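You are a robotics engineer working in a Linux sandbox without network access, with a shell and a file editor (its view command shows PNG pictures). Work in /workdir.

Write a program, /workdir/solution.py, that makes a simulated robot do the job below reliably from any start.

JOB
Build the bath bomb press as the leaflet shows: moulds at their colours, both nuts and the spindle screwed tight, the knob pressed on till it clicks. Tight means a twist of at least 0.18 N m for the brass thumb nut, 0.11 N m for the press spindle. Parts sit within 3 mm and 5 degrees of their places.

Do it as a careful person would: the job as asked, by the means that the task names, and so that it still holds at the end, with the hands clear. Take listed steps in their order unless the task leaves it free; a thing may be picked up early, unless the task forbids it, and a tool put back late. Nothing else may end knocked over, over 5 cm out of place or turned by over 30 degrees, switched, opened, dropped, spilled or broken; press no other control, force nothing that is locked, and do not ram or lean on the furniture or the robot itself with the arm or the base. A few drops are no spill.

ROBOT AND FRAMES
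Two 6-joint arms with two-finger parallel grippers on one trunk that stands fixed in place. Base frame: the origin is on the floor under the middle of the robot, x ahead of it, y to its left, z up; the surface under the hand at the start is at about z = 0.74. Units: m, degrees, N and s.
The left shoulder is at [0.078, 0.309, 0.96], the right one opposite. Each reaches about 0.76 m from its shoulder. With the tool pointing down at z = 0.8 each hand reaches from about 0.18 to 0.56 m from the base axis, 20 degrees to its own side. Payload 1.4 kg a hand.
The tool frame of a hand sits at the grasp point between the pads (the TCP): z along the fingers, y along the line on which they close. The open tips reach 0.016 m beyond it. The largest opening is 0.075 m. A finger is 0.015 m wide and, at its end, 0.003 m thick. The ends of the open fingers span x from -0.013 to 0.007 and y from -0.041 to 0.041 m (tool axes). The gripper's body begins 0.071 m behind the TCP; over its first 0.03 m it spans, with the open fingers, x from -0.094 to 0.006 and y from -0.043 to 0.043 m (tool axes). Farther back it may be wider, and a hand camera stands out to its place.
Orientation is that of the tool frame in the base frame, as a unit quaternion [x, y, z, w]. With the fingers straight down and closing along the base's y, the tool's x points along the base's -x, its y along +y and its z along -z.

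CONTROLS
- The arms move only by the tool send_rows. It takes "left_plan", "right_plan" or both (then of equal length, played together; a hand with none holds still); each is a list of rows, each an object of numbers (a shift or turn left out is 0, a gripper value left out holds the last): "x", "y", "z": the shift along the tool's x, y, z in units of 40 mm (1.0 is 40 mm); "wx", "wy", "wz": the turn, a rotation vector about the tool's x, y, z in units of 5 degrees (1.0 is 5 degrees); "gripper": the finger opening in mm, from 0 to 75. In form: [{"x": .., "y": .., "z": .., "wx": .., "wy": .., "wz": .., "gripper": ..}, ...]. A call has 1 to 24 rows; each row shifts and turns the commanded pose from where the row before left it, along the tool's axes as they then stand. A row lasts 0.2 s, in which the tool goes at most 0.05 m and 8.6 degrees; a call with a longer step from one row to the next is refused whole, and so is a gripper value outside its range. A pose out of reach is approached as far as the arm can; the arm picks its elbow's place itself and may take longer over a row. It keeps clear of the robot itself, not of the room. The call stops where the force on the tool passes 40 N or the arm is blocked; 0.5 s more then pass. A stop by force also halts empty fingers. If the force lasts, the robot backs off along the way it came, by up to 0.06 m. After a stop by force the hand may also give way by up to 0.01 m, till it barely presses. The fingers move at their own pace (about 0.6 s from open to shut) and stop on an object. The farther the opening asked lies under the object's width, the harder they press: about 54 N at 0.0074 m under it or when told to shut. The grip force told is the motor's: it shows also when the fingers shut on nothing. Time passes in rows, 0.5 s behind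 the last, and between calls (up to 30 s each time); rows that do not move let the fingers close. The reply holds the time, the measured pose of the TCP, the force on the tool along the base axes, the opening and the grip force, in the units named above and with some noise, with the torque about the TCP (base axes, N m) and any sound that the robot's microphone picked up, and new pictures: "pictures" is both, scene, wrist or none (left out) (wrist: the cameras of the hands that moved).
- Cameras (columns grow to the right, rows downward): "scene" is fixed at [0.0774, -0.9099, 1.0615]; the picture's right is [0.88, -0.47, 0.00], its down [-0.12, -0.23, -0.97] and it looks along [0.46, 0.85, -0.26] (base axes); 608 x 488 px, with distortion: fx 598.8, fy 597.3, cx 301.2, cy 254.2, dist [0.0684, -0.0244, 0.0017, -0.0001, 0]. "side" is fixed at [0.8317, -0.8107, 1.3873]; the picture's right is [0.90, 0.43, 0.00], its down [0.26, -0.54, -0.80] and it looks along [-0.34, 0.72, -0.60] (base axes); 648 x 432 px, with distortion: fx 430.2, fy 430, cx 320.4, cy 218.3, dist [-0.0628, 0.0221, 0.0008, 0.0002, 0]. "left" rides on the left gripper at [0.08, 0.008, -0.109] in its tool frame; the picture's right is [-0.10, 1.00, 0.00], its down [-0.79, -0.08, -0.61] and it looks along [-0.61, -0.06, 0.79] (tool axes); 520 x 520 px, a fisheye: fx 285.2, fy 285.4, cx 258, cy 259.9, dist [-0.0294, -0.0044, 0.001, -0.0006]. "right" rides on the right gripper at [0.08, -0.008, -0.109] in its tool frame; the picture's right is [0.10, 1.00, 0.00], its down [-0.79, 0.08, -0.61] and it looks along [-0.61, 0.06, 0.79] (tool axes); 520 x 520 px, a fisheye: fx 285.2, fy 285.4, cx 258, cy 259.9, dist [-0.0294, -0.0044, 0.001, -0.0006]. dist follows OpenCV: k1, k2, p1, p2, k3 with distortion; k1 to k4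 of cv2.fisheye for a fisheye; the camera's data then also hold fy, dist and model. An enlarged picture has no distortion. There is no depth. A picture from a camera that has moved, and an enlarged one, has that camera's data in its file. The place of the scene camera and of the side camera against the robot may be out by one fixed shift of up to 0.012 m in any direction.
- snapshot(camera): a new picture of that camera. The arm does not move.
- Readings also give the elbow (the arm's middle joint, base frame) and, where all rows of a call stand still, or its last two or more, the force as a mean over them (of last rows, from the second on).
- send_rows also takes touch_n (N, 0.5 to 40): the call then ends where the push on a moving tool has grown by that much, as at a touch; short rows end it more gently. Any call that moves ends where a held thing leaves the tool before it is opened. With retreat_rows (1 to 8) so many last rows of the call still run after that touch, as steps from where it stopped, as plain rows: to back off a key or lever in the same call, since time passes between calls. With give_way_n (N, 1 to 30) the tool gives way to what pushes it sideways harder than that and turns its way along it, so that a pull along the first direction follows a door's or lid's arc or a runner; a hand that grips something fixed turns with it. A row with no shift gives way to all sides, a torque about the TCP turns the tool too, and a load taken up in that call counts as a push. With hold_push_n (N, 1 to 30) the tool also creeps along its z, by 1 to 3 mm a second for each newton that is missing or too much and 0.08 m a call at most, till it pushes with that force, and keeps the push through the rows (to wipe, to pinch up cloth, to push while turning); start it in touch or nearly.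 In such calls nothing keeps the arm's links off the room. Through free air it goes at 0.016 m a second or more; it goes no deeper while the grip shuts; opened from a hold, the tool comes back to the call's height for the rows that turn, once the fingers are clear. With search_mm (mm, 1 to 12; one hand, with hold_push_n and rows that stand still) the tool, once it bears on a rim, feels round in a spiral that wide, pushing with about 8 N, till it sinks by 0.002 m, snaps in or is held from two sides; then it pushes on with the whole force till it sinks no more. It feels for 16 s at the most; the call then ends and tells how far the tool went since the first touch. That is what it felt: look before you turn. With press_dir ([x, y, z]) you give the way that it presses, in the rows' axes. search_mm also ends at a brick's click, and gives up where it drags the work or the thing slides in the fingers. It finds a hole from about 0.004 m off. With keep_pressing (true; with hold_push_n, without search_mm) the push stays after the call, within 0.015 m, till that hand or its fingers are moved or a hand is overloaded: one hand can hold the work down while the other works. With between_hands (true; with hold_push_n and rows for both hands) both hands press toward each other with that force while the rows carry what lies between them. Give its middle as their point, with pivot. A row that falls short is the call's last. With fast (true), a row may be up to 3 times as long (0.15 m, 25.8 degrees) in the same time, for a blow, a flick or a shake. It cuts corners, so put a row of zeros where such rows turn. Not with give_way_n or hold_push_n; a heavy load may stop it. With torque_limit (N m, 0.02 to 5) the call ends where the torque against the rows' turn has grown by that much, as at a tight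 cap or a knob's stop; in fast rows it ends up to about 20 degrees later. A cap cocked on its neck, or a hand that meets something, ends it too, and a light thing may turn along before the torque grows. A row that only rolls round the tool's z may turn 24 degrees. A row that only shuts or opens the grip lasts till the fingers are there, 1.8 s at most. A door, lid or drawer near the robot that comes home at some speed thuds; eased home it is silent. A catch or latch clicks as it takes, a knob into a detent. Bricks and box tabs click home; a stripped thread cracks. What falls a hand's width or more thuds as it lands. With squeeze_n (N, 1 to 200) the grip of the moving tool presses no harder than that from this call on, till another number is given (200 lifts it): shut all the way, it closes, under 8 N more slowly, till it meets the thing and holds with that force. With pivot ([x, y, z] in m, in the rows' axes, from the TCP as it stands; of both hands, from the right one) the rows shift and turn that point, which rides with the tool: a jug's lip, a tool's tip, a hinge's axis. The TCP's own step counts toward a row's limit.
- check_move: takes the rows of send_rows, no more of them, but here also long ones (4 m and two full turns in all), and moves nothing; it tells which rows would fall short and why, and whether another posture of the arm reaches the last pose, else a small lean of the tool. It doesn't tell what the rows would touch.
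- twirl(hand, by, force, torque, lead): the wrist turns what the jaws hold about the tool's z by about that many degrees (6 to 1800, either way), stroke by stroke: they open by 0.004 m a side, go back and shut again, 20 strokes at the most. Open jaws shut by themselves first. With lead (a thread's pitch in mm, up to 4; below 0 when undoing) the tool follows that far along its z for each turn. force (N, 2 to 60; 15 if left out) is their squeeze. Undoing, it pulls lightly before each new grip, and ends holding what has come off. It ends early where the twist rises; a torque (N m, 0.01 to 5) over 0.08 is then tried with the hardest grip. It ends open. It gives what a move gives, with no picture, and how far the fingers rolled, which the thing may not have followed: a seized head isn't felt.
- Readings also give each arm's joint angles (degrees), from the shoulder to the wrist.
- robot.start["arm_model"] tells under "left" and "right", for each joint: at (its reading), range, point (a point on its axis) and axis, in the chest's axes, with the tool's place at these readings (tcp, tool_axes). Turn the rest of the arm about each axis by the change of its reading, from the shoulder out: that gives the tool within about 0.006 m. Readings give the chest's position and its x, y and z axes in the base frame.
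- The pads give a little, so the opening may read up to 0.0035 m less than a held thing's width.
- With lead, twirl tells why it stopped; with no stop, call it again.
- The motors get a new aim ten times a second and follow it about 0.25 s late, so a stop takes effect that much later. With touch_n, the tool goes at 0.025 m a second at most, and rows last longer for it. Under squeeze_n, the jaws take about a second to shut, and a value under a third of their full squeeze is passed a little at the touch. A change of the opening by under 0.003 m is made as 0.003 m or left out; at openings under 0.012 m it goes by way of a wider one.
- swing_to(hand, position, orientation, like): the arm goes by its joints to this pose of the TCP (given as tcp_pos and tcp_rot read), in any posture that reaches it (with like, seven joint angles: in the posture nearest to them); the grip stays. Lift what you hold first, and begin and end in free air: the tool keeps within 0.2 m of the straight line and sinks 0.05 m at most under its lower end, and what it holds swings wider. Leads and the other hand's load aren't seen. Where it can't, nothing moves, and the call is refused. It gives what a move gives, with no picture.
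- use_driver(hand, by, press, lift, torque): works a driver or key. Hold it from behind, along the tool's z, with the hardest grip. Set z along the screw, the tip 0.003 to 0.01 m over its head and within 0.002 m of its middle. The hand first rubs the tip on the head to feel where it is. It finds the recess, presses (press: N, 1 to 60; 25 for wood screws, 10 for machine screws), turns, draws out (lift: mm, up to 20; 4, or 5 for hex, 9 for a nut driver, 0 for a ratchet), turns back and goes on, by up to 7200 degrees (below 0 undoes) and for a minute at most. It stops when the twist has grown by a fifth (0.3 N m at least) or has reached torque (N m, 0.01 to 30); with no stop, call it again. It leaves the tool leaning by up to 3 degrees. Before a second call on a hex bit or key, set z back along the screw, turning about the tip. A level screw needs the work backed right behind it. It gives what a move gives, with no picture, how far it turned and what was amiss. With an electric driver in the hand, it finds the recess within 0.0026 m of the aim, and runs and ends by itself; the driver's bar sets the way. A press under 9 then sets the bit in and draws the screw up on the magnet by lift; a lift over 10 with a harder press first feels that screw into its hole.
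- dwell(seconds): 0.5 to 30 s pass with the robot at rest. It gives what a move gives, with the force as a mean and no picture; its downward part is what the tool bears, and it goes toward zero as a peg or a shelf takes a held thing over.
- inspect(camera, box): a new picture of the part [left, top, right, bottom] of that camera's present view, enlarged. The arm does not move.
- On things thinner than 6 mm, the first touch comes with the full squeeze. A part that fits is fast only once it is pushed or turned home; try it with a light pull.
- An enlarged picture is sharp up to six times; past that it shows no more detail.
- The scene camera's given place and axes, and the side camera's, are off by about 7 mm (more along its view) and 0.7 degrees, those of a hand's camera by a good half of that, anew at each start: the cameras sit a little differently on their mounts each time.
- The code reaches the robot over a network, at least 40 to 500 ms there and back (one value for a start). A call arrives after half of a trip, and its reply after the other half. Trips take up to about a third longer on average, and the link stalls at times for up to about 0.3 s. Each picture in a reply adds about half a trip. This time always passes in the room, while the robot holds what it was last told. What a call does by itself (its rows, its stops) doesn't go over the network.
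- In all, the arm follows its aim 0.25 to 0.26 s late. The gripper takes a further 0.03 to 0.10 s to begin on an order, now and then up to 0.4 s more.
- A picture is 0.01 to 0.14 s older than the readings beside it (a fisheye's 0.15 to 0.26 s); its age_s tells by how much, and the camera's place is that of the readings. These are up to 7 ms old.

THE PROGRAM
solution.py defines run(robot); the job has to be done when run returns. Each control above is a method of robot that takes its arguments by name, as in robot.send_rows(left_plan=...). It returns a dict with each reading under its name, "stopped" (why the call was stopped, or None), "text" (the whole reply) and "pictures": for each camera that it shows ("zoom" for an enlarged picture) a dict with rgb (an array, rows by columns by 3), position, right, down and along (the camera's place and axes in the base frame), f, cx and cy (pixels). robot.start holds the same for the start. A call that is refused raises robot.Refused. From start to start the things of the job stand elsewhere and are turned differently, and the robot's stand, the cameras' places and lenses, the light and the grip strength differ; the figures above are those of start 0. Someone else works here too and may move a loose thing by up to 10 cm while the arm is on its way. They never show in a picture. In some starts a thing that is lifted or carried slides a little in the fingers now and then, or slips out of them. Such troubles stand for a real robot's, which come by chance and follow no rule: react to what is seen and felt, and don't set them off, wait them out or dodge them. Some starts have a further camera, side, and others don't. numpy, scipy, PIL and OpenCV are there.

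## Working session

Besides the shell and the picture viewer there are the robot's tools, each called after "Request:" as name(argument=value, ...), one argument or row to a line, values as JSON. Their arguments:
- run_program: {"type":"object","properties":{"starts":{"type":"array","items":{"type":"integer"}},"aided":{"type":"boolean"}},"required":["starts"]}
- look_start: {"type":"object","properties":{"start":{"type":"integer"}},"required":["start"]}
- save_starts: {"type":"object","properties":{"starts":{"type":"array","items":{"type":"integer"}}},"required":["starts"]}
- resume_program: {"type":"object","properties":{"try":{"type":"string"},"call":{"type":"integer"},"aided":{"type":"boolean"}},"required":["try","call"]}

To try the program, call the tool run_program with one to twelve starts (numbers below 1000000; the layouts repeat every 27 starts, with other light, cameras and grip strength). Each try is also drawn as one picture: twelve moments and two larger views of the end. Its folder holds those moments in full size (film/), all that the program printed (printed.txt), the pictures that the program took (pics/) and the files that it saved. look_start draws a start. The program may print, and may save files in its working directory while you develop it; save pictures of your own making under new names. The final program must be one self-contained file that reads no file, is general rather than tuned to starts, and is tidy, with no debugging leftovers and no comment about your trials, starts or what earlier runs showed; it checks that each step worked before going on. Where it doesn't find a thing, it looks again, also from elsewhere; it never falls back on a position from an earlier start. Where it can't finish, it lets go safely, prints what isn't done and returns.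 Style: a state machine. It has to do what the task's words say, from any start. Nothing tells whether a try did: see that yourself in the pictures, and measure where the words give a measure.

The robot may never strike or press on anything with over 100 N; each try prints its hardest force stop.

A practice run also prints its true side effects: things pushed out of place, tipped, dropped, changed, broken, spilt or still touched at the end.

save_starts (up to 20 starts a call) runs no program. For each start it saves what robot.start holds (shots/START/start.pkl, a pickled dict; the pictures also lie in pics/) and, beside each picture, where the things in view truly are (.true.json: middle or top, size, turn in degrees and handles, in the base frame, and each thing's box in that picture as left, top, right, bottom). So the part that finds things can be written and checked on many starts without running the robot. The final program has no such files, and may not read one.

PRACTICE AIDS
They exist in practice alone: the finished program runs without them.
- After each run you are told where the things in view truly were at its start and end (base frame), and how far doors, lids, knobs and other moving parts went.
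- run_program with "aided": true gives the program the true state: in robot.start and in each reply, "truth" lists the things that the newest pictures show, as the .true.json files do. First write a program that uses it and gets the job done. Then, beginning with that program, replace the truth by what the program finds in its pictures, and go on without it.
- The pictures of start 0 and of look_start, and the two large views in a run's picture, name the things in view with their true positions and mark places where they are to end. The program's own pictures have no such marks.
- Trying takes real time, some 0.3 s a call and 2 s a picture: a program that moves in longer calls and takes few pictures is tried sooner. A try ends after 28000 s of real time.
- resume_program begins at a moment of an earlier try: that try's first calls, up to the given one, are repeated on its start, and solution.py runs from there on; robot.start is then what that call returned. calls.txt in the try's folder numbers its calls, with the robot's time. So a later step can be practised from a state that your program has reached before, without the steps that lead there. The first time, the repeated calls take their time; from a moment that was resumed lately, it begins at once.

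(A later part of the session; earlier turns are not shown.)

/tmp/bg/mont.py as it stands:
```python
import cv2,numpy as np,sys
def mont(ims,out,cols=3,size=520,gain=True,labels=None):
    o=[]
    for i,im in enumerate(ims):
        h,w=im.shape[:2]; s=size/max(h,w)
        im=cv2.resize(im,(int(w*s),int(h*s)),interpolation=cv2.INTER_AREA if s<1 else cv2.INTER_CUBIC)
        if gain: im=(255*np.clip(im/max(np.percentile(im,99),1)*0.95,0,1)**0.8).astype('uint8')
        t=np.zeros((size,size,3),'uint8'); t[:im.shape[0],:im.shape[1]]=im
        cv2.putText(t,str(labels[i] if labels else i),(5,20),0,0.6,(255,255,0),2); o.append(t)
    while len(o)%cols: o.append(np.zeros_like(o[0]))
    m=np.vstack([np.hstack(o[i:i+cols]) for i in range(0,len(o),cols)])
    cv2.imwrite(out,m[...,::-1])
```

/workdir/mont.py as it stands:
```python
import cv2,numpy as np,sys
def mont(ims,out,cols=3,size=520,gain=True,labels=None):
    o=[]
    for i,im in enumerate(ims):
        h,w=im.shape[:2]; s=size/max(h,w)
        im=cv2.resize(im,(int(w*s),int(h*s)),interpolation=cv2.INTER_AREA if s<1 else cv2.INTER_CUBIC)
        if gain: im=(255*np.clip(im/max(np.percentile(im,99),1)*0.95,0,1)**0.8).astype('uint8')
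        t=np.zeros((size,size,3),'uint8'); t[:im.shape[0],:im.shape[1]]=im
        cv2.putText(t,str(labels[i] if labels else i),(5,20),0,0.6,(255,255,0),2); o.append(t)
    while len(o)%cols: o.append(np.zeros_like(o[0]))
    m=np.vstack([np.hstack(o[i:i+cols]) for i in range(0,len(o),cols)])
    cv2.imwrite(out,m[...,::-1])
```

```bash
cd /workdir && cat ov.py; ./py ov.py 029:109 1530 1542 1544 1549 1563 1566 1575 1583 1618 1696 1772 1853 && for s in 117 127 132; do echo "--- $s"; awk '/== lower spindle/{f=1} f' runs/029_start$s/notes.txt | cut -c1-130 | grep "turned\|seated\|twist\|TROUBLE\|sits\|ticked" | head -60 | awk '{printf "%s | ", $0} END {print ""}' | sed 's/  */ /g' | cut -c1-2200; done
```

```text
import sys,cv2,glob
from mont import mont
ims=[];lab=[]
for a in sys.argv[1:]:
    if '_' in a or ':' in a: run=a if '_' in a else a.replace(':','_start'); continue
    F=sorted(glob.glob(f'/workdir/runs/{run}/ov/*.jpg')); f=min(F,key=lambda f:abs(int(f[-8:-4])-int(a))); ims.append(cv2.imread(f)[...,::-1]); lab.append(run[9:]+':'+f[-8:-4])
n=len(ims); mont(ims,'/workdir/v/a.png',3 if n>4 or n==3 else 2,620 if n>4 or n==3 else 780,gain=False,labels=lab)
--- 117
 760 1775 seated [-0.03 -0.74 10.79 -0.08 -0.09 -0.35] | 761 1778 turned False 0.0 0.0273 100 10.790119754182683 | 764 1787 turned False 0.04 0.0273 102 8.022058186935865 | 767 1796 turned False 0.02 0.0273 103 6.582434822037854 | 770 1806 turned False 0.01 0.0273 102 5.77270203255479 | 773 1815 turned False -0.05 0.0273 103 4.491546633032769 | 776 1824 turned False 0.05 0.027 103 3.9167265666485633 | 779 1833 turned False 0.02 0.0273 102 2.8363557098917482 | 782 1842 turned False 0.02 0.0273 103 1.790871456457026 | 785 1852 turned False 0.02 0.027 102 0.6973881698568363 | 788 1861 turned False -0.01 0.0273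 103 -0.2767720041104411 | 791 1870 turned False 0.06 0.0273 102 -1.2558648422003102 | 794 1878 turned True -0.1 0.0273 -35 -2.1759260607442457 | 796 1881 twist 1 0.05 -35.2 | 797 1882 twist 2 0.14 -34.8 | 798 1884 twist 3 0.19 -34.3 | 799 1885 twist 4 0.16 -33.4 | 800 1887 twist 5 0.21 -32.7 | 801 1888 twist 6 0.22 -31.5 | 802 1889 twist 7 0.23 -31.0 | 803 1891 twist 8 0.14 -29.9 | 804 1892 twist 9 0.21 -29.3 | 805 1894 twist 10 0.38 -28.5 | 809 1898 sits [ 1.4 -0.05 -3.87] 2.4 | 809 1898 ticked [ 0.71 0.11 72.6 ] | 809 1898 sits [ 170.22 -515.18 -148.92] 1.0 | 809 1898 sits [ 170.22 -515.18 -148.92] 1.0 | 839 1960 sits [ 0.97 -1.05 -0.76] 0.7 | 839 1960 ticked [ 1.55 -0.44 125.42] | 
--- 127
 651 1205 seated [-0.67 -0.02 10.46 0.07 0.04 -0.01] | 658 1219 turned False 0.02 0.0273 101 7.795600215679173 | 661 1229 turned False 0.04 0.0273 101 6.9481782839182955 | 664 1238 turned False 0.01 0.0273 101 5.931714324138696 | 667 1246 turned False 0.03 0.0273 101 5.068019052661441 | 670 1255 turned False 0.03 0.0273 101 3.827992475965928 | 673 1263 turned False 0.0 0.0273 102 2.702540214804287 | 676 1272 turned False 0.03 0.0273 102 1.6647842943446278 | 679 1280 turned False 0.03 0.0273 101 0.6331701575761883 | 682 1290 turned False 0.01 0.0273 101 -0.4187706415181083 | 685 1299 turned False 0.02 0.0273 101 -1.1897663067827722 | 688 1307 turned True -0.12 0.0273 -37 -2.2796428408477 | 690 1309 twist 1 0.1 -36.5 | 691 1310 twist 2 0.15 -36.1 | 692 1311 twist 3 0.1 -35.3 | 693 1312 twist 4 0.1 -34.5 | 694 1314 twist 5 0.07 -34.0 | 695 1315 twist 6 0.15 -32.6 | 696 1316 twist 7 0.16 -32.2 | 697 1317 twist 8 0.13 -31.2 | 698 1318 twist 9 0.15 -30.4 | 699 1320 twist 10 0.18 -29.6 | 700 1321 twist 11 0.12 -28.7 | 701 1322 twist 12 0.18 -27.9 | 702 1323 twist 13 0.17 -26.8 | 703 1324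 twist 14 0.17 -25.9 | 704 1325 twist 15 0.18 -25.0 | 705 1326 twist 16 0.15 -24.0 | 706 1328 twist 17 0.24 -23.3 | 707 1329 twist 18 0.29 -23.1 | 711 1333 sits [-0.82 -0.21 -2.55] 1.6 | 711 1333 ticked [ 0.08 0.46 73.7 ] | 711 1333 sits [ 179.82 -505. -142.85] 0.7 | 711 1333 sits [ 179.82 -505. -142.85] 0.7 | 739 1378 sits [ 0.43 -0.01 -1.73] 0.6 | 739 1378 ticked [ 0.39 0.71 124.67] | 
--- 132
 635 1222 seated [ 1.23 0.36 10.97 -0.05 0.02 0.22] | 636 1226 turned False 0.04 0.0274 93 10.966336962596344 | 639 1235 turned False -0.01 0.027 93 7.255492600448591 | 642 1243 turned False 0.03 0.027 93 6.176656169520015 | 645 1252 turned False 0.03 0.0274 93 4.920048893429339 | 648 1260 turned False 0.04 0.0274 93 4.163130266997413 | 651 1268 turned False 0.01 0.0274 93 3.001372039331528 | 654 1276 turned False 0.01 0.0274 93 2.293410355058782 | 657 1285 turned False 0.03 0.0274 93 1.5994848625274471 | 660 1293 turned False 0.05 0.0274 93 0.4773140094031163 | 663 1301 turned False -0.01 0.0274 93 -0.5687681114381746 | 666 1310 turned False 0.04 0.027 93 -1.4546483046587326 | 669 1317 turned True -0.13 0.0274 -17 -2.322163253907817 | 671 1320 twist 1 -0.02 -16.9 | 672 1321 twist 2 0.12 -16.8 | 673 1322 twist 3 0.17 -16.0 | 674 1323 twist 4 0.17 -15.2 | 675 1324 twist 5 0.19 -14.6 | 676 1326 twist 6 0.21 -13.8 | 677 1327 twist 7 0.22 -12.9 | 678 1328 twist 8 0.14 -11.9 | 679 1329 twist 9 0.23 -11.3 | 680 1330 twist 10 0.19 -10.3 | 681 1332 twist 11 0.16 -9.3 | 682 1333 twist 12 0.23 -8.3 | 683 1334 twist 13 0.25 -7.8 | 684 1335 twist 14 0.41 -7.7 | 688 1340 sits [-2.35 0.33 -4.14] 2.7 | 688 1340 ticked [-1.4 0.04 72.61] | 688 1340 sits [-161.36 463.29 -145.64] 0.6 | 688 1340 sits [-161.36 463.29 -145.64] 0.6 | 724 1390 sits [ 0.5 0.6 -1.97] 1.2 | 724 1390 ticked [ -0.91 0.13 124.23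] | 
```

```bash
cd /workdir && cat src/p2_parts.py | sed -n 1,208p
```

```text
# ---------------------------------------------------------------- the kit

TABLE = 0.740
POCKETS = {'teal': -78, 'yellow': 0, 'pink': 78}
POST = 137.0
SPINDLE_STAND = np.array([39.6, -65, 4])


def base_shape():
    shape = Shape(0.35, deck=0)
    shape.box(-53.3, 42.7, -160, 160, -16.6, 0)
    for colour, y in POCKETS.items():
        shape.ring(28.3, 0, y=y)
        shape.rectangle(-50.3, -34.3, y - 22, y + 22, 0)
        shape.paint(colour, grid((-46.3, -38.3), (y - 15, y - 5, y + 5, y + 15), [0]))
    for y in (-POST, POST):
        shape.tube(5.9, 0, 97.4, y=y)
        shape.tube(3.9, 97.4, 120, y=y)
        shape.ring(5.9, 97.4, y=y)
        shape.ring(3.4, 120, y=y)
    return shape


def lower_shape(colour):
    shape = Shape(0.04, round=True)
    shape.tube(27, 0, 5, outlined=False)
    shape.tube(21.9, 5, 30)
    shape.rings((27, 0), (27, 5), (21.9, 30))
    shape.band(colour, (16, 30), (23.9, 5), (22, 18), (20, 0))
    return shape


def upper_shape(colour):
    shape = Shape(0.05, round=True, deck=35.3)
    shape.tube(21.9, 0, 25.8)
    shape.tube(27, 25.8, 35.3)
    shape.rings((21.9, 0), (27, 25.8), (27, 35.3))
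    shape.band(colour, (23, 35.3), (22.9, 10), (16, 0))
    return shape


def pipe_shape(colour, radius, bore, height):
    shape = Shape(0.03, round=True, reversible=True)
    shape.tube(radius, 0, height, bore=bore)
    shape.rings((radius, 0), (radius, height), (bore, height), (bore, -0.1))
    shape.band(colour, ((radius + bore) / 2, height), (radius + 0.1, 0.4 * height), (radius + 0.1, 0.8 * height))
    return shape


def nut_shape():
    shape = Shape(0.06, round=True, sure=0.44)
    shape.tube(9, 0, 5.3, outlined=False)
    shape.tube(14.5, 5.3, 14)
    shape.tube(14.2, 14, 15, outlined=False)
    shape.rings((14.5, 5.3), (14.2, 15), (4.2, 15), (9, 0), (4.2, 0))
    shape.band('brass', (10, 15), (14.6, 10), (11.7, 5.3))
    return shape


def slab_shape(colour, half, height, holes):
    shape = Shape(0.36, reversible=True, deck=height, slide=20, sure=0.65)
    shape.span = POST * MM
    shape.box(-half, half, -155, 155, 0, height, outlined=False)
    for z, side in itertools.product((0, height), (1, -1)):
        shape.line((side * half, -155, z), (side * half, 155, z), spacing=12)
        shape.line((-half, side * 155, z), (half, side * 155, z), spacing=4)
    for x, y in itertools.product((-half, half), (-155, 155)):
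        shape.line((x, y, 0), (x, y, height), spacing=4)
    along = (-149, -110, -70, -25, 25, 70, 110, 149)
    for z, (y, radius) in itertools.product((0, height), holes):
        shape.ring(radius, z, y=y)
    shape.paint(colour, grid((-0.6 * half, 0.6 * half), along, (0, height)))
    shape.paint(colour, grid((-half, half), along, [height / 2]))
    return shape


def spindle_shape():
    shape = Shape(0.1, round=True, sure=0.42)
    shape.centre = 35 * MM * Z
    shape.tube(4.6, 0, 23)
    shape.tube(5.6, 23, 35, outlined=False)
    shape.tube(14, 35, 51)
    shape.tube(4, 51, 61)
    shape.rings((4.6, 0), (14, 35), (14, 51), (4, 61))
    shape.band('mirror', (14.1, 43))
    shape.band('steel', (9, 51))
    return shape


def knob_shape():
    shape = Shape(0.03, round=True, smooth=True)
    shape.tube(12, 0, 10.5)
    shape.tube(23.4, 10.5, 24, outlined=False)
    angles = np.linspace(0, 2 * np.pi, 37)
    lobes = 25.75 + 1.85 * np.cos(6 * angles)
    for z, way in (23, 1), (11.5, -1):
        shape.line(*np.column_stack([lobes * np.cos(angles), way * lobes * np.sin(angles), np.full(37, z)]))
    shape.line(*circle(12, 0)[np.arange(12, -1, -1) % 12])
    shape.band('black', (17, 24), (19, 10.5), (23.9, 17))
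    shape.cloud = np.vstack([shape.cloud, circle(27.2, 10.5, count=18) * MM, circle(27.2, 24, count=18) * MM])
    return shape


def tray_shape(colour, x, y, **traits):
    shape = Shape(**traits)
    shape.box(-x, x, -y, y, 0, 3.5, outlined=False)
    for side in (1, -1):
        shape.box(side * x, side * (x - 2.7), -y, y, 0, 10, outlined=False)
        shape.box(-x, x, side * y, side * (y - 2.7), 0, 10, outlined=False)
        for inset, z in (0, 0.3), (0, 10), (2.7, 10):
            shape.line((side * (x - inset), 14 - y, z), (side * (x - inset), y - 14, z), spacing=14)
            shape.line((14 - x, side * (y - inset), z), (x - 14, side * (y - inset), z), spacing=14 * x / y)
    shape.paint(colour, grid(np.linspace(10 - x, x - 10, 4), np.linspace(10 - y, y - 10, 6), [4]))
    return shape


def cream_tray_shape():
    shape = tray_shape('cream', 85.5, 110.3)
    shape.box(21.6, 57.6, -83, -47, 4, 43.5)
    shape.ring(6.5, 43.5, 39.6, -65)
    for y in (10, 70):
        shape.tube(4, 4, 19.4, 39, y)
        shape.ring(4, 19.4, 39, y)
    return shape


def blue_tray_shape():
    shape = tray_shape('blue', 59.5, 172.7, deck=15, slide=30)
    for y in (-90, 90):
        shape.box(-55.5, 55.5, y - 4, y + 4, 4, 15.5, outlined=False)
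        shape.rectangle(-55.5, 55.5, y - 4, y + 4, 16)
    return shape


@lru_cache(200)
def hand_shape(opening, with_camera=True):
    shape = Shape()
    for side in (1, -1):
        def finger(*corners):
            return (np.array(corners) + (0, opening / MM / 2, 0)) * (1, side, 1)
        shape.line(*finger((7.06, 2.62, 14.82), (7.07, 7.39, -12.33), (7.2, 20.79, -44.88)), spacing=3)
        shape.line(*finger((6.02, 0.02, 15.44), (-6.44, -0.42, 13.21), (-53.08, 1.99, -40.99)), spacing=6)
        waist = [(7, 0, -12), (7, 7.4, -12), (-29, 0, -12), (-29, 7.4, -12)]
        shape.hull(finger(*grid([7], (0, 3), [15.5]), *grid([-7], (0, 3), [13.2]), *waist))
        shape.hull(finger(*grid((7, -60), (0, 21), [-45]), *grid((7, -80), (0, 26), [-60]), *waist))
    shape.box(-94, 7, -63, 63, -71, -58, outlined=False)
    shape.box(-94, 7, -46, 46, -105, -71, outlined=False)
    shape.tube(36, -240, -105, x=-44, outlined=False)
    if with_camera:
        shape.hull([(x, y, z) for x, z in ((105, -122), (90, -103), (71, -118), (86, -137)) for y in (-21, 21)])
        shape.box(-15, 80, -14, 14, -126, -114, outlined=False)
    return shape


def berth_shape():
    """The room round a hand that the robot keeps the other one out of."""
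    shape = Shape()
    shape.box(-57, 35, -73, 73, -30, 43, outlined=False)
    shape.box(-122, 35, -91, 91, -133, -30, outlined=False)
    shape.box(-15, 135, -51, 51, -167, -72, outlined=False)
    shape.tube(64, -240, -133, x=-44, outlined=False)
    return shape


BERTH = berth_shape()
SHAPES = {'black tray': tray_shape('black', 129.5, 129.5), 'cream tray': cream_tray_shape(),
          'blue tray': blue_tray_shape(), 'base': base_shape(),
          **{colour + ' lower mould': lower_shape(colour) for colour in POCKETS},
          **{colour + ' upper mould': upper_shape(colour) for colour in POCKETS},
          'sleeve': pipe_shape('white', 27.4, 23.9, 52), 'tube': pipe_shape('black', 10.5, 6.6, 63),
          'plate': slab_shape('steel', 22, 10, [(-POST, 6.7), (POST, 6.7)]),
          'bar': slab_shape('red', 15, 14, [(-POST, 4.6), (0, 6.3), (POST, 4.6)]),
          'nut': nut_shape(), 'spindle': spindle_shape(), 'knob': knob_shape()}


@lru_cache
def stances(name):
    """The ways a part may rest with its centre over the origin, upright first, each with its two feet along x."""
    shape, found = SHAPES[name], []
    out = norm(shape.cloud[:, :2]) if shape.round else shape.cloud[:, 0]
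    hull = ConvexHull(np.column_stack([np.append(out, -out), np.tile(shape.cloud[:, 2], 2)]).round(5))
    for (across, up, height), ends in zip(hull.equations, hull.points[hull.simplices]):
        rest = pose(turn(np.arctan2(across, -up) * Y), (0, 0, -height))
        rest[:2, 3] -= carry(rest, shape.centre)[:2]
        feet = np.sort(carry(rest, np.insert(ends, 1, 0, axis=1))[:, 0])
        mirrored = across < -0.01 or shape.reversible and up > 0.99
        if feet[1] - feet[0] > 7.9 * MM and max(feet[0], -feet[1]) < 0.8 * MM and not mirrored:
            found.append((rest, feet))
    return sorted(found, key=lambda stance: -stance[0][2, 2])


def resting_poses(name, upset):
    """The poses over the origin in which to look for a thing: as it is laid out, or any way at all."""
    shape = SHAPES[name]
    spins = [yawed(angle * DEG) for angle in ((0, 20, 40) if shape.smooth else (0,))]
    if not upset and shape.round:
        return [shift((4 if name == 'spindle' else 2) * MM * Z) @ spin for spin in spins]
    if not upset:
        rests = [pose()]
        if shape.mass:
            (flat, _), (edge, _) = stances(name)[:2]
            rests = [shift(lift * MM * Z) @ rest for lift, rest in ((15, flat), (2, flat), (2, edge))]
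        return [yawed(yaw * DEG) @ rest for rest in rests for yaw in range(-8, 9, 4)]
    yaws = np.arange(0, 180 if shape.reversible else 360, 12 if shape.round else 4) * DEG
    return [shift(2 * MM * Z) @ yawed(yaw) @ rest @ spin for rest, _ in stances(name) for spin in spins
            for yaw in ((0,) if shape.round and abs(rest[2, 2]) > 0.99 else yaws)]
```

View /workdir/v/a.png

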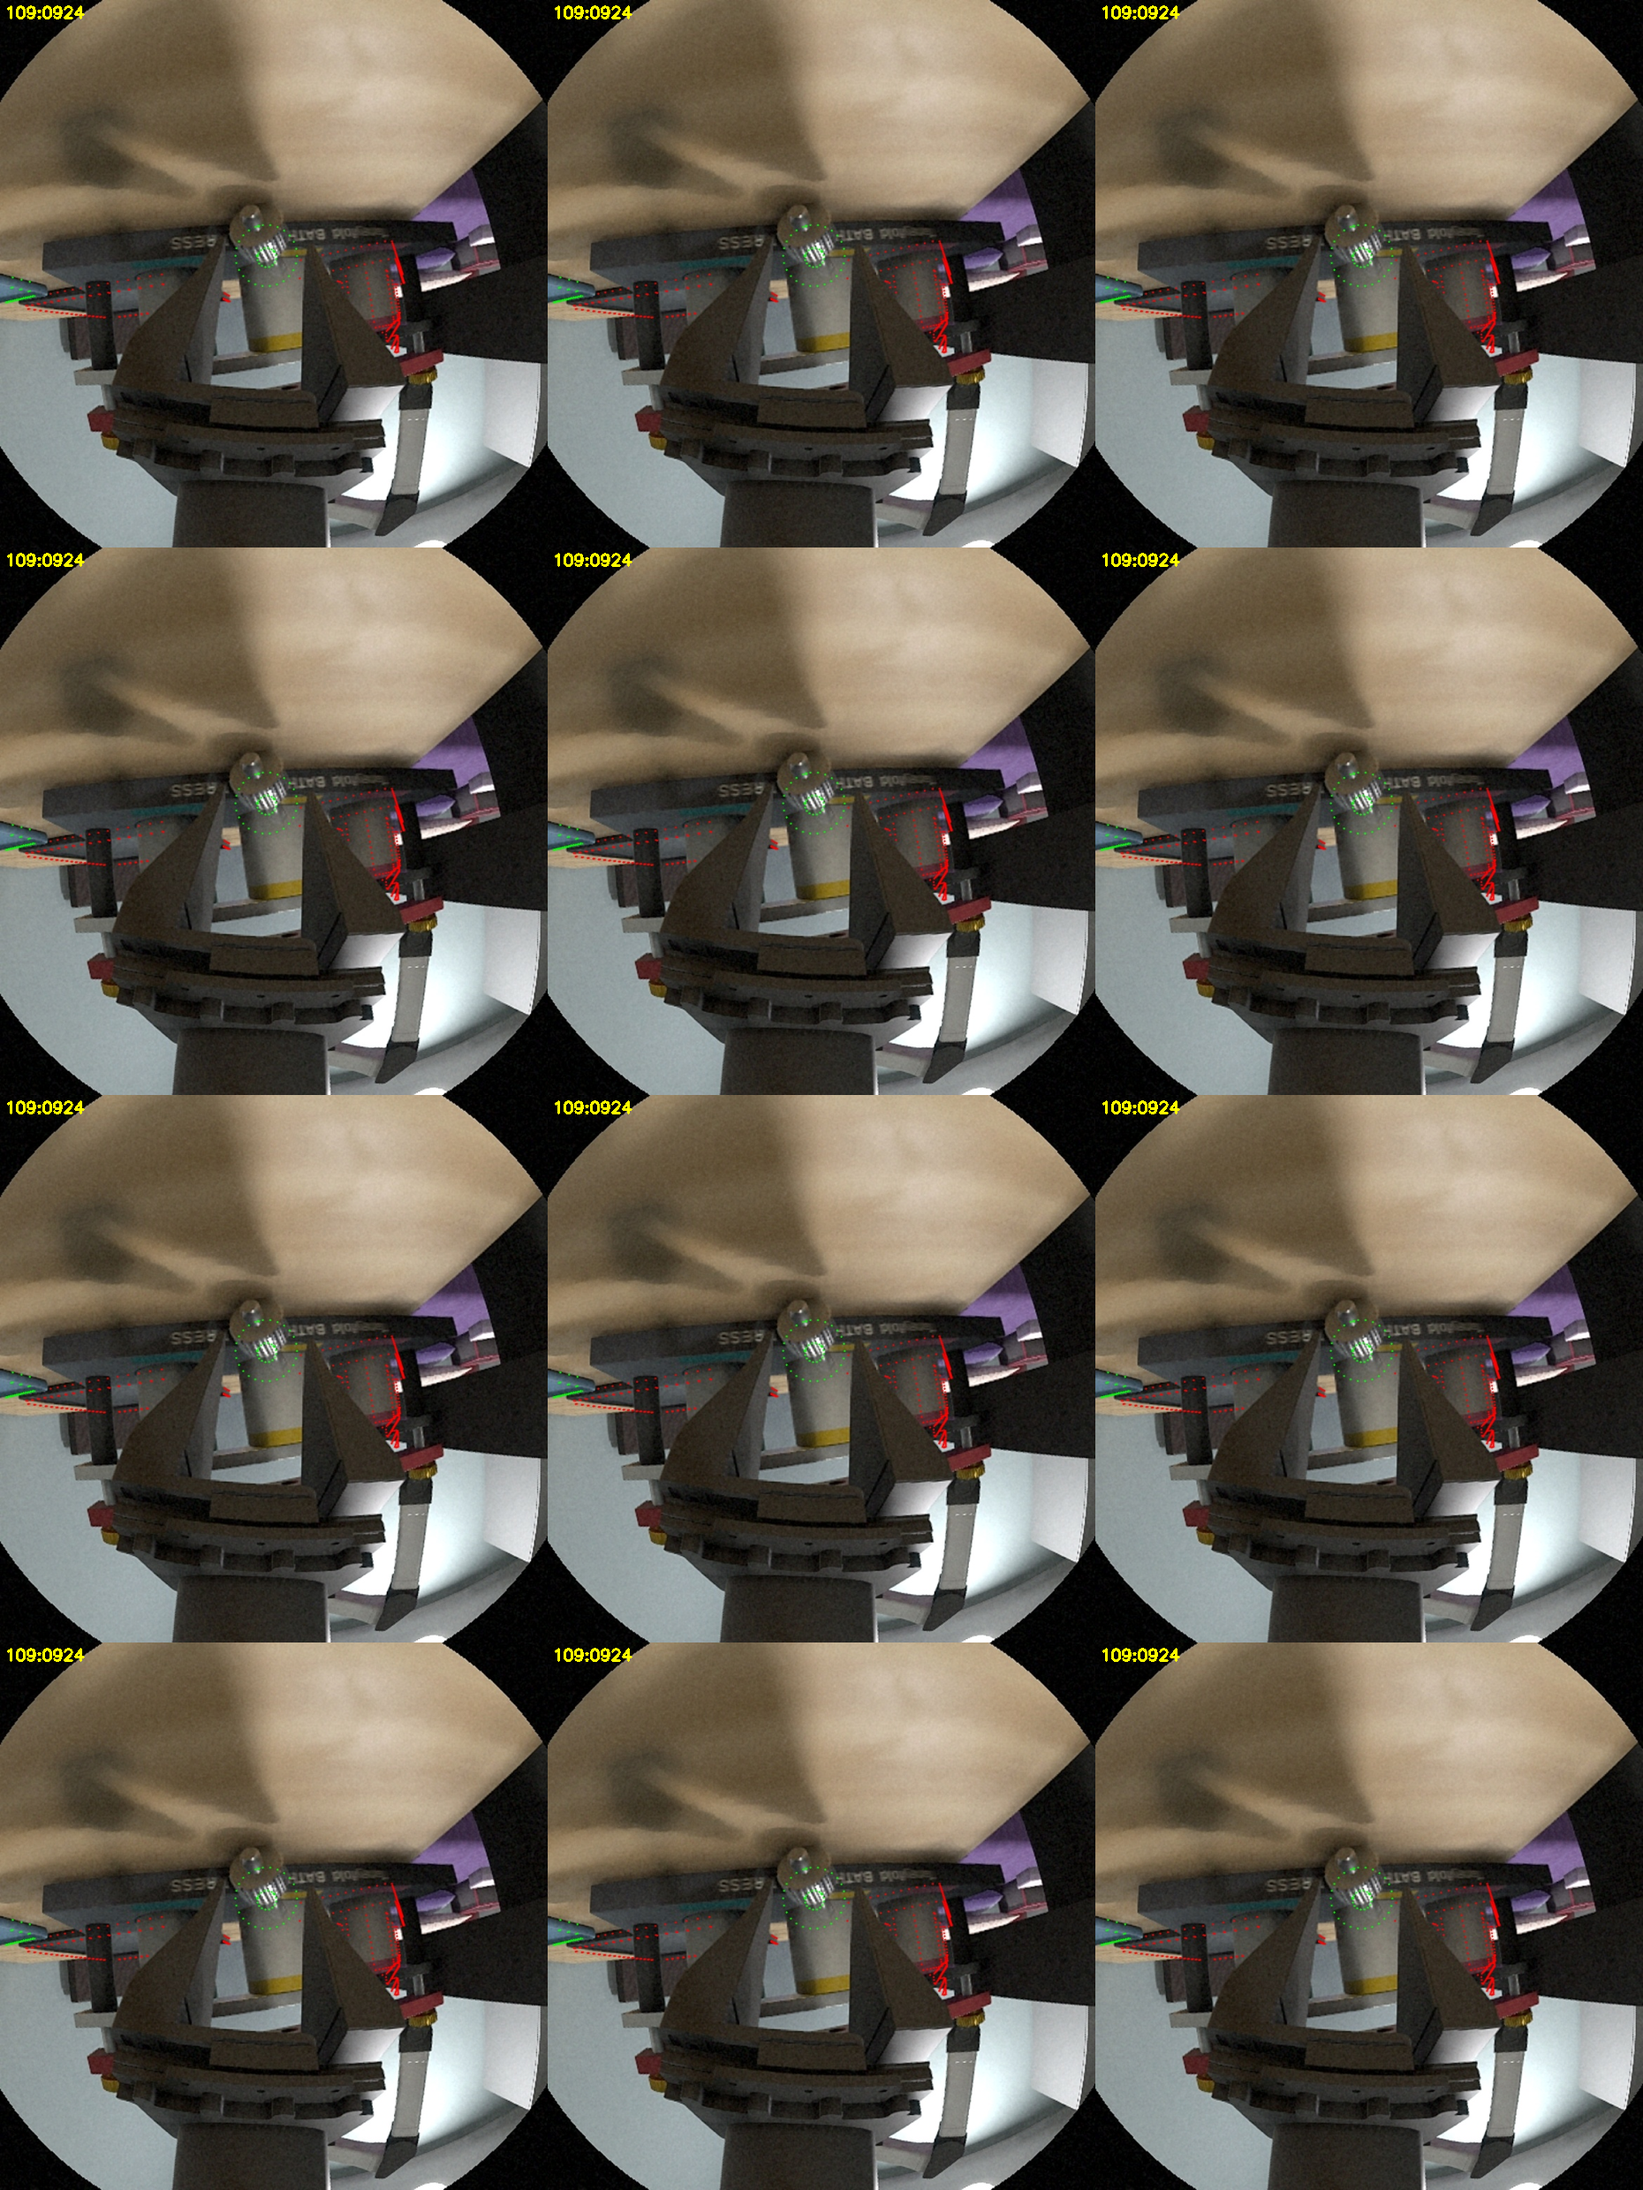

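```bash
cd /workdir && ./py ov.py 029:109 674 679 681 684 688 690 693 696 708
```

```text
(no output)
```

View /workdir/v/a.png

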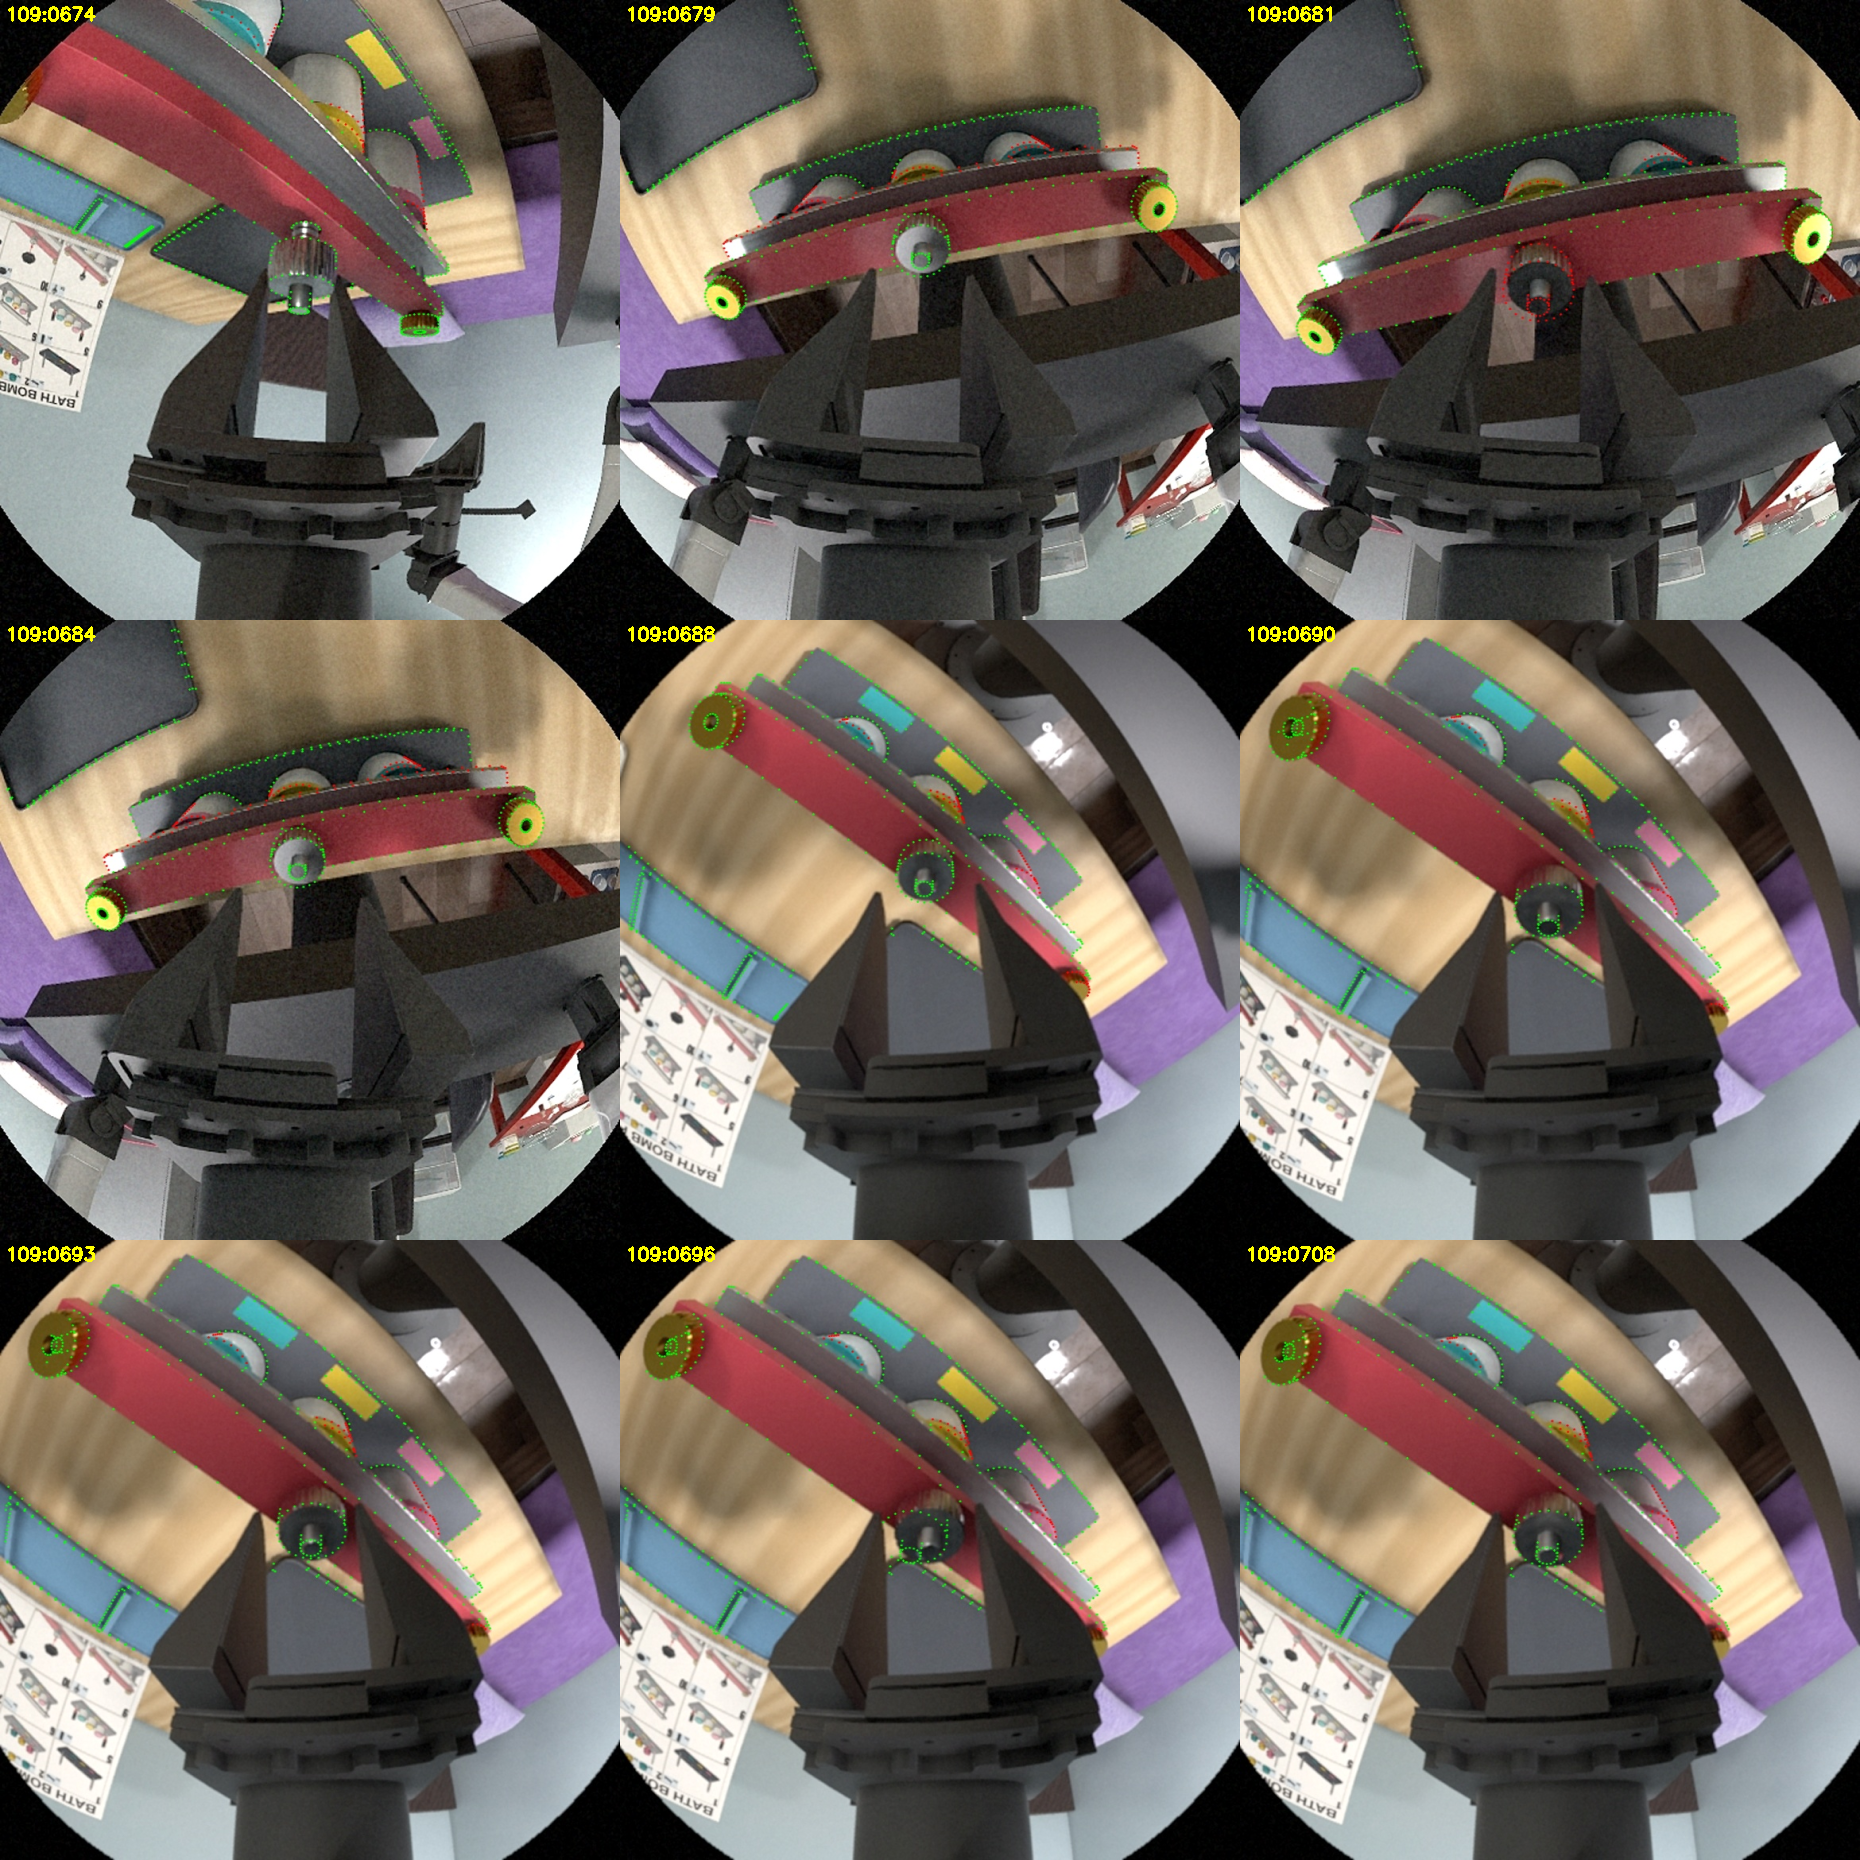

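```bash
cd /workdir && cat cl.py; ./py cl.py 029:109 666 694; ls runs/029_start109; ls runs/029_start109/pics | tail -3; ./py cl.py 029:127 645 660
```

```text
import sys; from tools import *
from lib import *
run,a,b=sys.argv[1].replace(':','_start'),int(sys.argv[2]),int(sys.argv[3]); L=load(run)
for i in range(a,b+1):
    n,k,r=L[i]
    if n=='snapshot': print(i,'snap',k['camera']); continue
    sides=[s for s in('left','right') if s+'_plan' in k]
    for s in sides:
        print(i,s[0],len(k[s+'_plan']),{x:y for x,y in k.items() if 'plan' not in x},'t%.0f'%r.get('clock',0),np.round(r[s+'_tcp_pos'],3),np.round(np.array(r[s+'_joint angles'])[JOINTS]),'F',r[s+'_contact_force'],'g',r[s+'_grip_width'],r['stopped'] or '', (r['text'].split('\n')[0][:150] if len(sys.argv)>4 else ''))
666 snap right
667 r 5 {} t1522 [0.29 0.01 0.95] [ 54.   1. 117.  23.  91.   4.] F [0.3, 0.4, -1.1] g 0.0266  
668 snap right
669 r 2 {} t1524 [0.29 0.01 0.94] [ 54.   2. 117.  23.  92.   4.] F [-0.2, -0.1, -1.3] g 0.0266  
670 r 2 {} t1525 [0.29 0.01 0.95] [ 54.   2. 116.  23.  92.   5.] F [-0.9, -0.5, -1.8] g 0.0266  
671 r 6 {} t1527 [0.29 0.01 0.94] [ 54.   2. 119.  20.  92.   5.] F [-0.2, -0.8, 0.5] g 0.0266  
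672 snap right
673 r 5 {} t1530 [0.29 0.01 0.92] [ 54.   3. 122.  15.  92.   5.] F [0.0, -0.2, -0.9] g 0.0266  
674 snap right
675 r 1 {'squeeze_n': 200} t1532 [0.29 0.02 0.92] [ 54.   3. 122.  15.  92.   5.] F [0.0, 0.2, -0.1] g 0.0385  
676 r 5 {} t1534 [0.28 0.   0.95] [ 55.  -3. 122.  20.  92.   5.] F [0.5, 0.2, -1.1] g 0.0385  
677 r 24 {} t1540 [0.29 0.02 0.94] [  59.   21.   90.   66.   86. -103.] F [-1.2, -0.3, 0.0] g 0.0385  
678 r 4 {} t1542 [0.29 0.02 0.94] [  59.   21.   90.   66.   86. -103.] F [0.6, -1.3, -0.2] g 0.0385  
679 snap right
680 r 6 {} t1544 [0.29 0.02 0.9 ] [  60.   22.   96.   58.   87. -103.] F [0.3, 0.3, 0.9] g 0.0385  
681 snap right
682 r 1 {'squeeze_n': 200} t1547 [0.29 0.02 0.9 ] [  60.   22.   96.   58.   87. -103.] F [-0.5, -1.2, -0.5] g 0.0504  
683 r 6 {} t1549 [0.29 0.02 0.95] [  59.   21.   88.   68.   87. -104.] F [0.2, -0.4, -0.6] g 0.0504  
684 snap right
685 r 24 {} t1555 [ 0.3  -0.42  0.97] [-22.   4. 103.  70.  89. -27.] F [1.3, -0.5, 0.6] g 0.0504  
686 r 7 {} t1558 [ 0.29 -0.42  0.97] [-25.   3. 104.  70.  89. -25.] F [1.1, -1.1, 0.4] g 0.0504  
687 l 21 {} t1563 [ 0.29 -0.    0.93] [46. 22. 90. 66. 89. 93.] F [0.0, -0.4, 0.8] g 0.0396  
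688 snap left
689 l 6 {} t1566 [ 0.29 -0.    0.9 ] [45. 24. 96. 58. 89. 93.] F [0.7, -0.7, -0.4] g 0.0396  
690 snap left
691 l 12 {'squeeze_n': 12, 'fast': True, 'torque_limit': 0.15} t1571 [ 0.29 -0.01  0.9 ] [ 59.  23.  96.  58.  90. -93.] F [-0.3, 1.4, 1.7] g 0.027  
692 l 12 {'fast': True} t1575 [ 0.3  -0.    0.89] [46. 24. 96. 58. 90. 93.] F [2.8, -2.5, -0.2] g 0.04  
693 snap left
694 l 12 {'squeeze_n': 12, 'fast': True, 'torque_limit': 0.15} t1580 [ 0.29 -0.01  0.9 ] [ 59.  24.  96.  58.  89. -94.] F [0.0, -0.5, 1.4] g 0.027  
calls.txt
film
film.png
log.pkl
notes.txt
ov
pics
printed.txt
solution.py
st
978_right.png
980_right.json
980_right.png
645 r 2 {} t1199 [ 0.3  -0.    0.93] [ 71.  27.  95.  63. 124. -87.] F [0.2, -0.8, -0.5] g 0.0267  
646 snap right
647 r 2 {} t1201 [ 0.3  -0.    0.93] [ 71.  26.  96.  62. 124. -86.] F [0.8, 1.5, -0.9] g 0.0267  
648 r 5 {} t1202 [ 0.3  -0.    0.92] [ 71.  27.  97.  60. 124. -86.] F [0.0, 0.4, -0.5] g 0.0267  
649 snap right
650 r 5 {} t1205 [ 0.3 -0.   0.9] [ 71.  28. 100.  56. 123. -86.] F [-0.6, 0.4, 0.0] g 0.0267  
651 snap right
652 r 1 {'squeeze_n': 200} t1206 [ 0.3 -0.   0.9] [ 71.  29. 100.  57. 124. -86.] F [0.2, 0.4, 0.2] g 0.0387  
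653 r 5 {} t1208 [0.28 0.01 0.93] [ 74.  27.  95.  65. 124. -83.] F [-1.0, 0.3, -1.1] g 0.0387  
654 r 17 {} t1212 [ 0.3  -0.01  0.93] [ 57.  24.  85.  72.  89. -96.] F [0.1, 0.7, 0.0] g 0.0387  
655 snap right
656 r 6 {} t1215 [ 0.3  -0.01  0.9 ] [ 57.  26.  90.  66.  89. -96.] F [0.3, 0.5, 0.3] g 0.0387  
657 snap right
658 r 13 {'squeeze_n': 12, 'fast': True, 'torque_limit': 0.15} t1219 [ 0.3 -0.   0.9] [ 44.  25.  93.  64.  88. 101.] F [0.3, 0.7, -0.2] g 0.0273  
659 r 13 {'fast': True} t1223 [ 0.3  -0.01  0.9 ] [ 57.  26.  91.  65.  88. -96.] F [0.5, 1.2, 0.2] g 0.0402  
660 snap right
```

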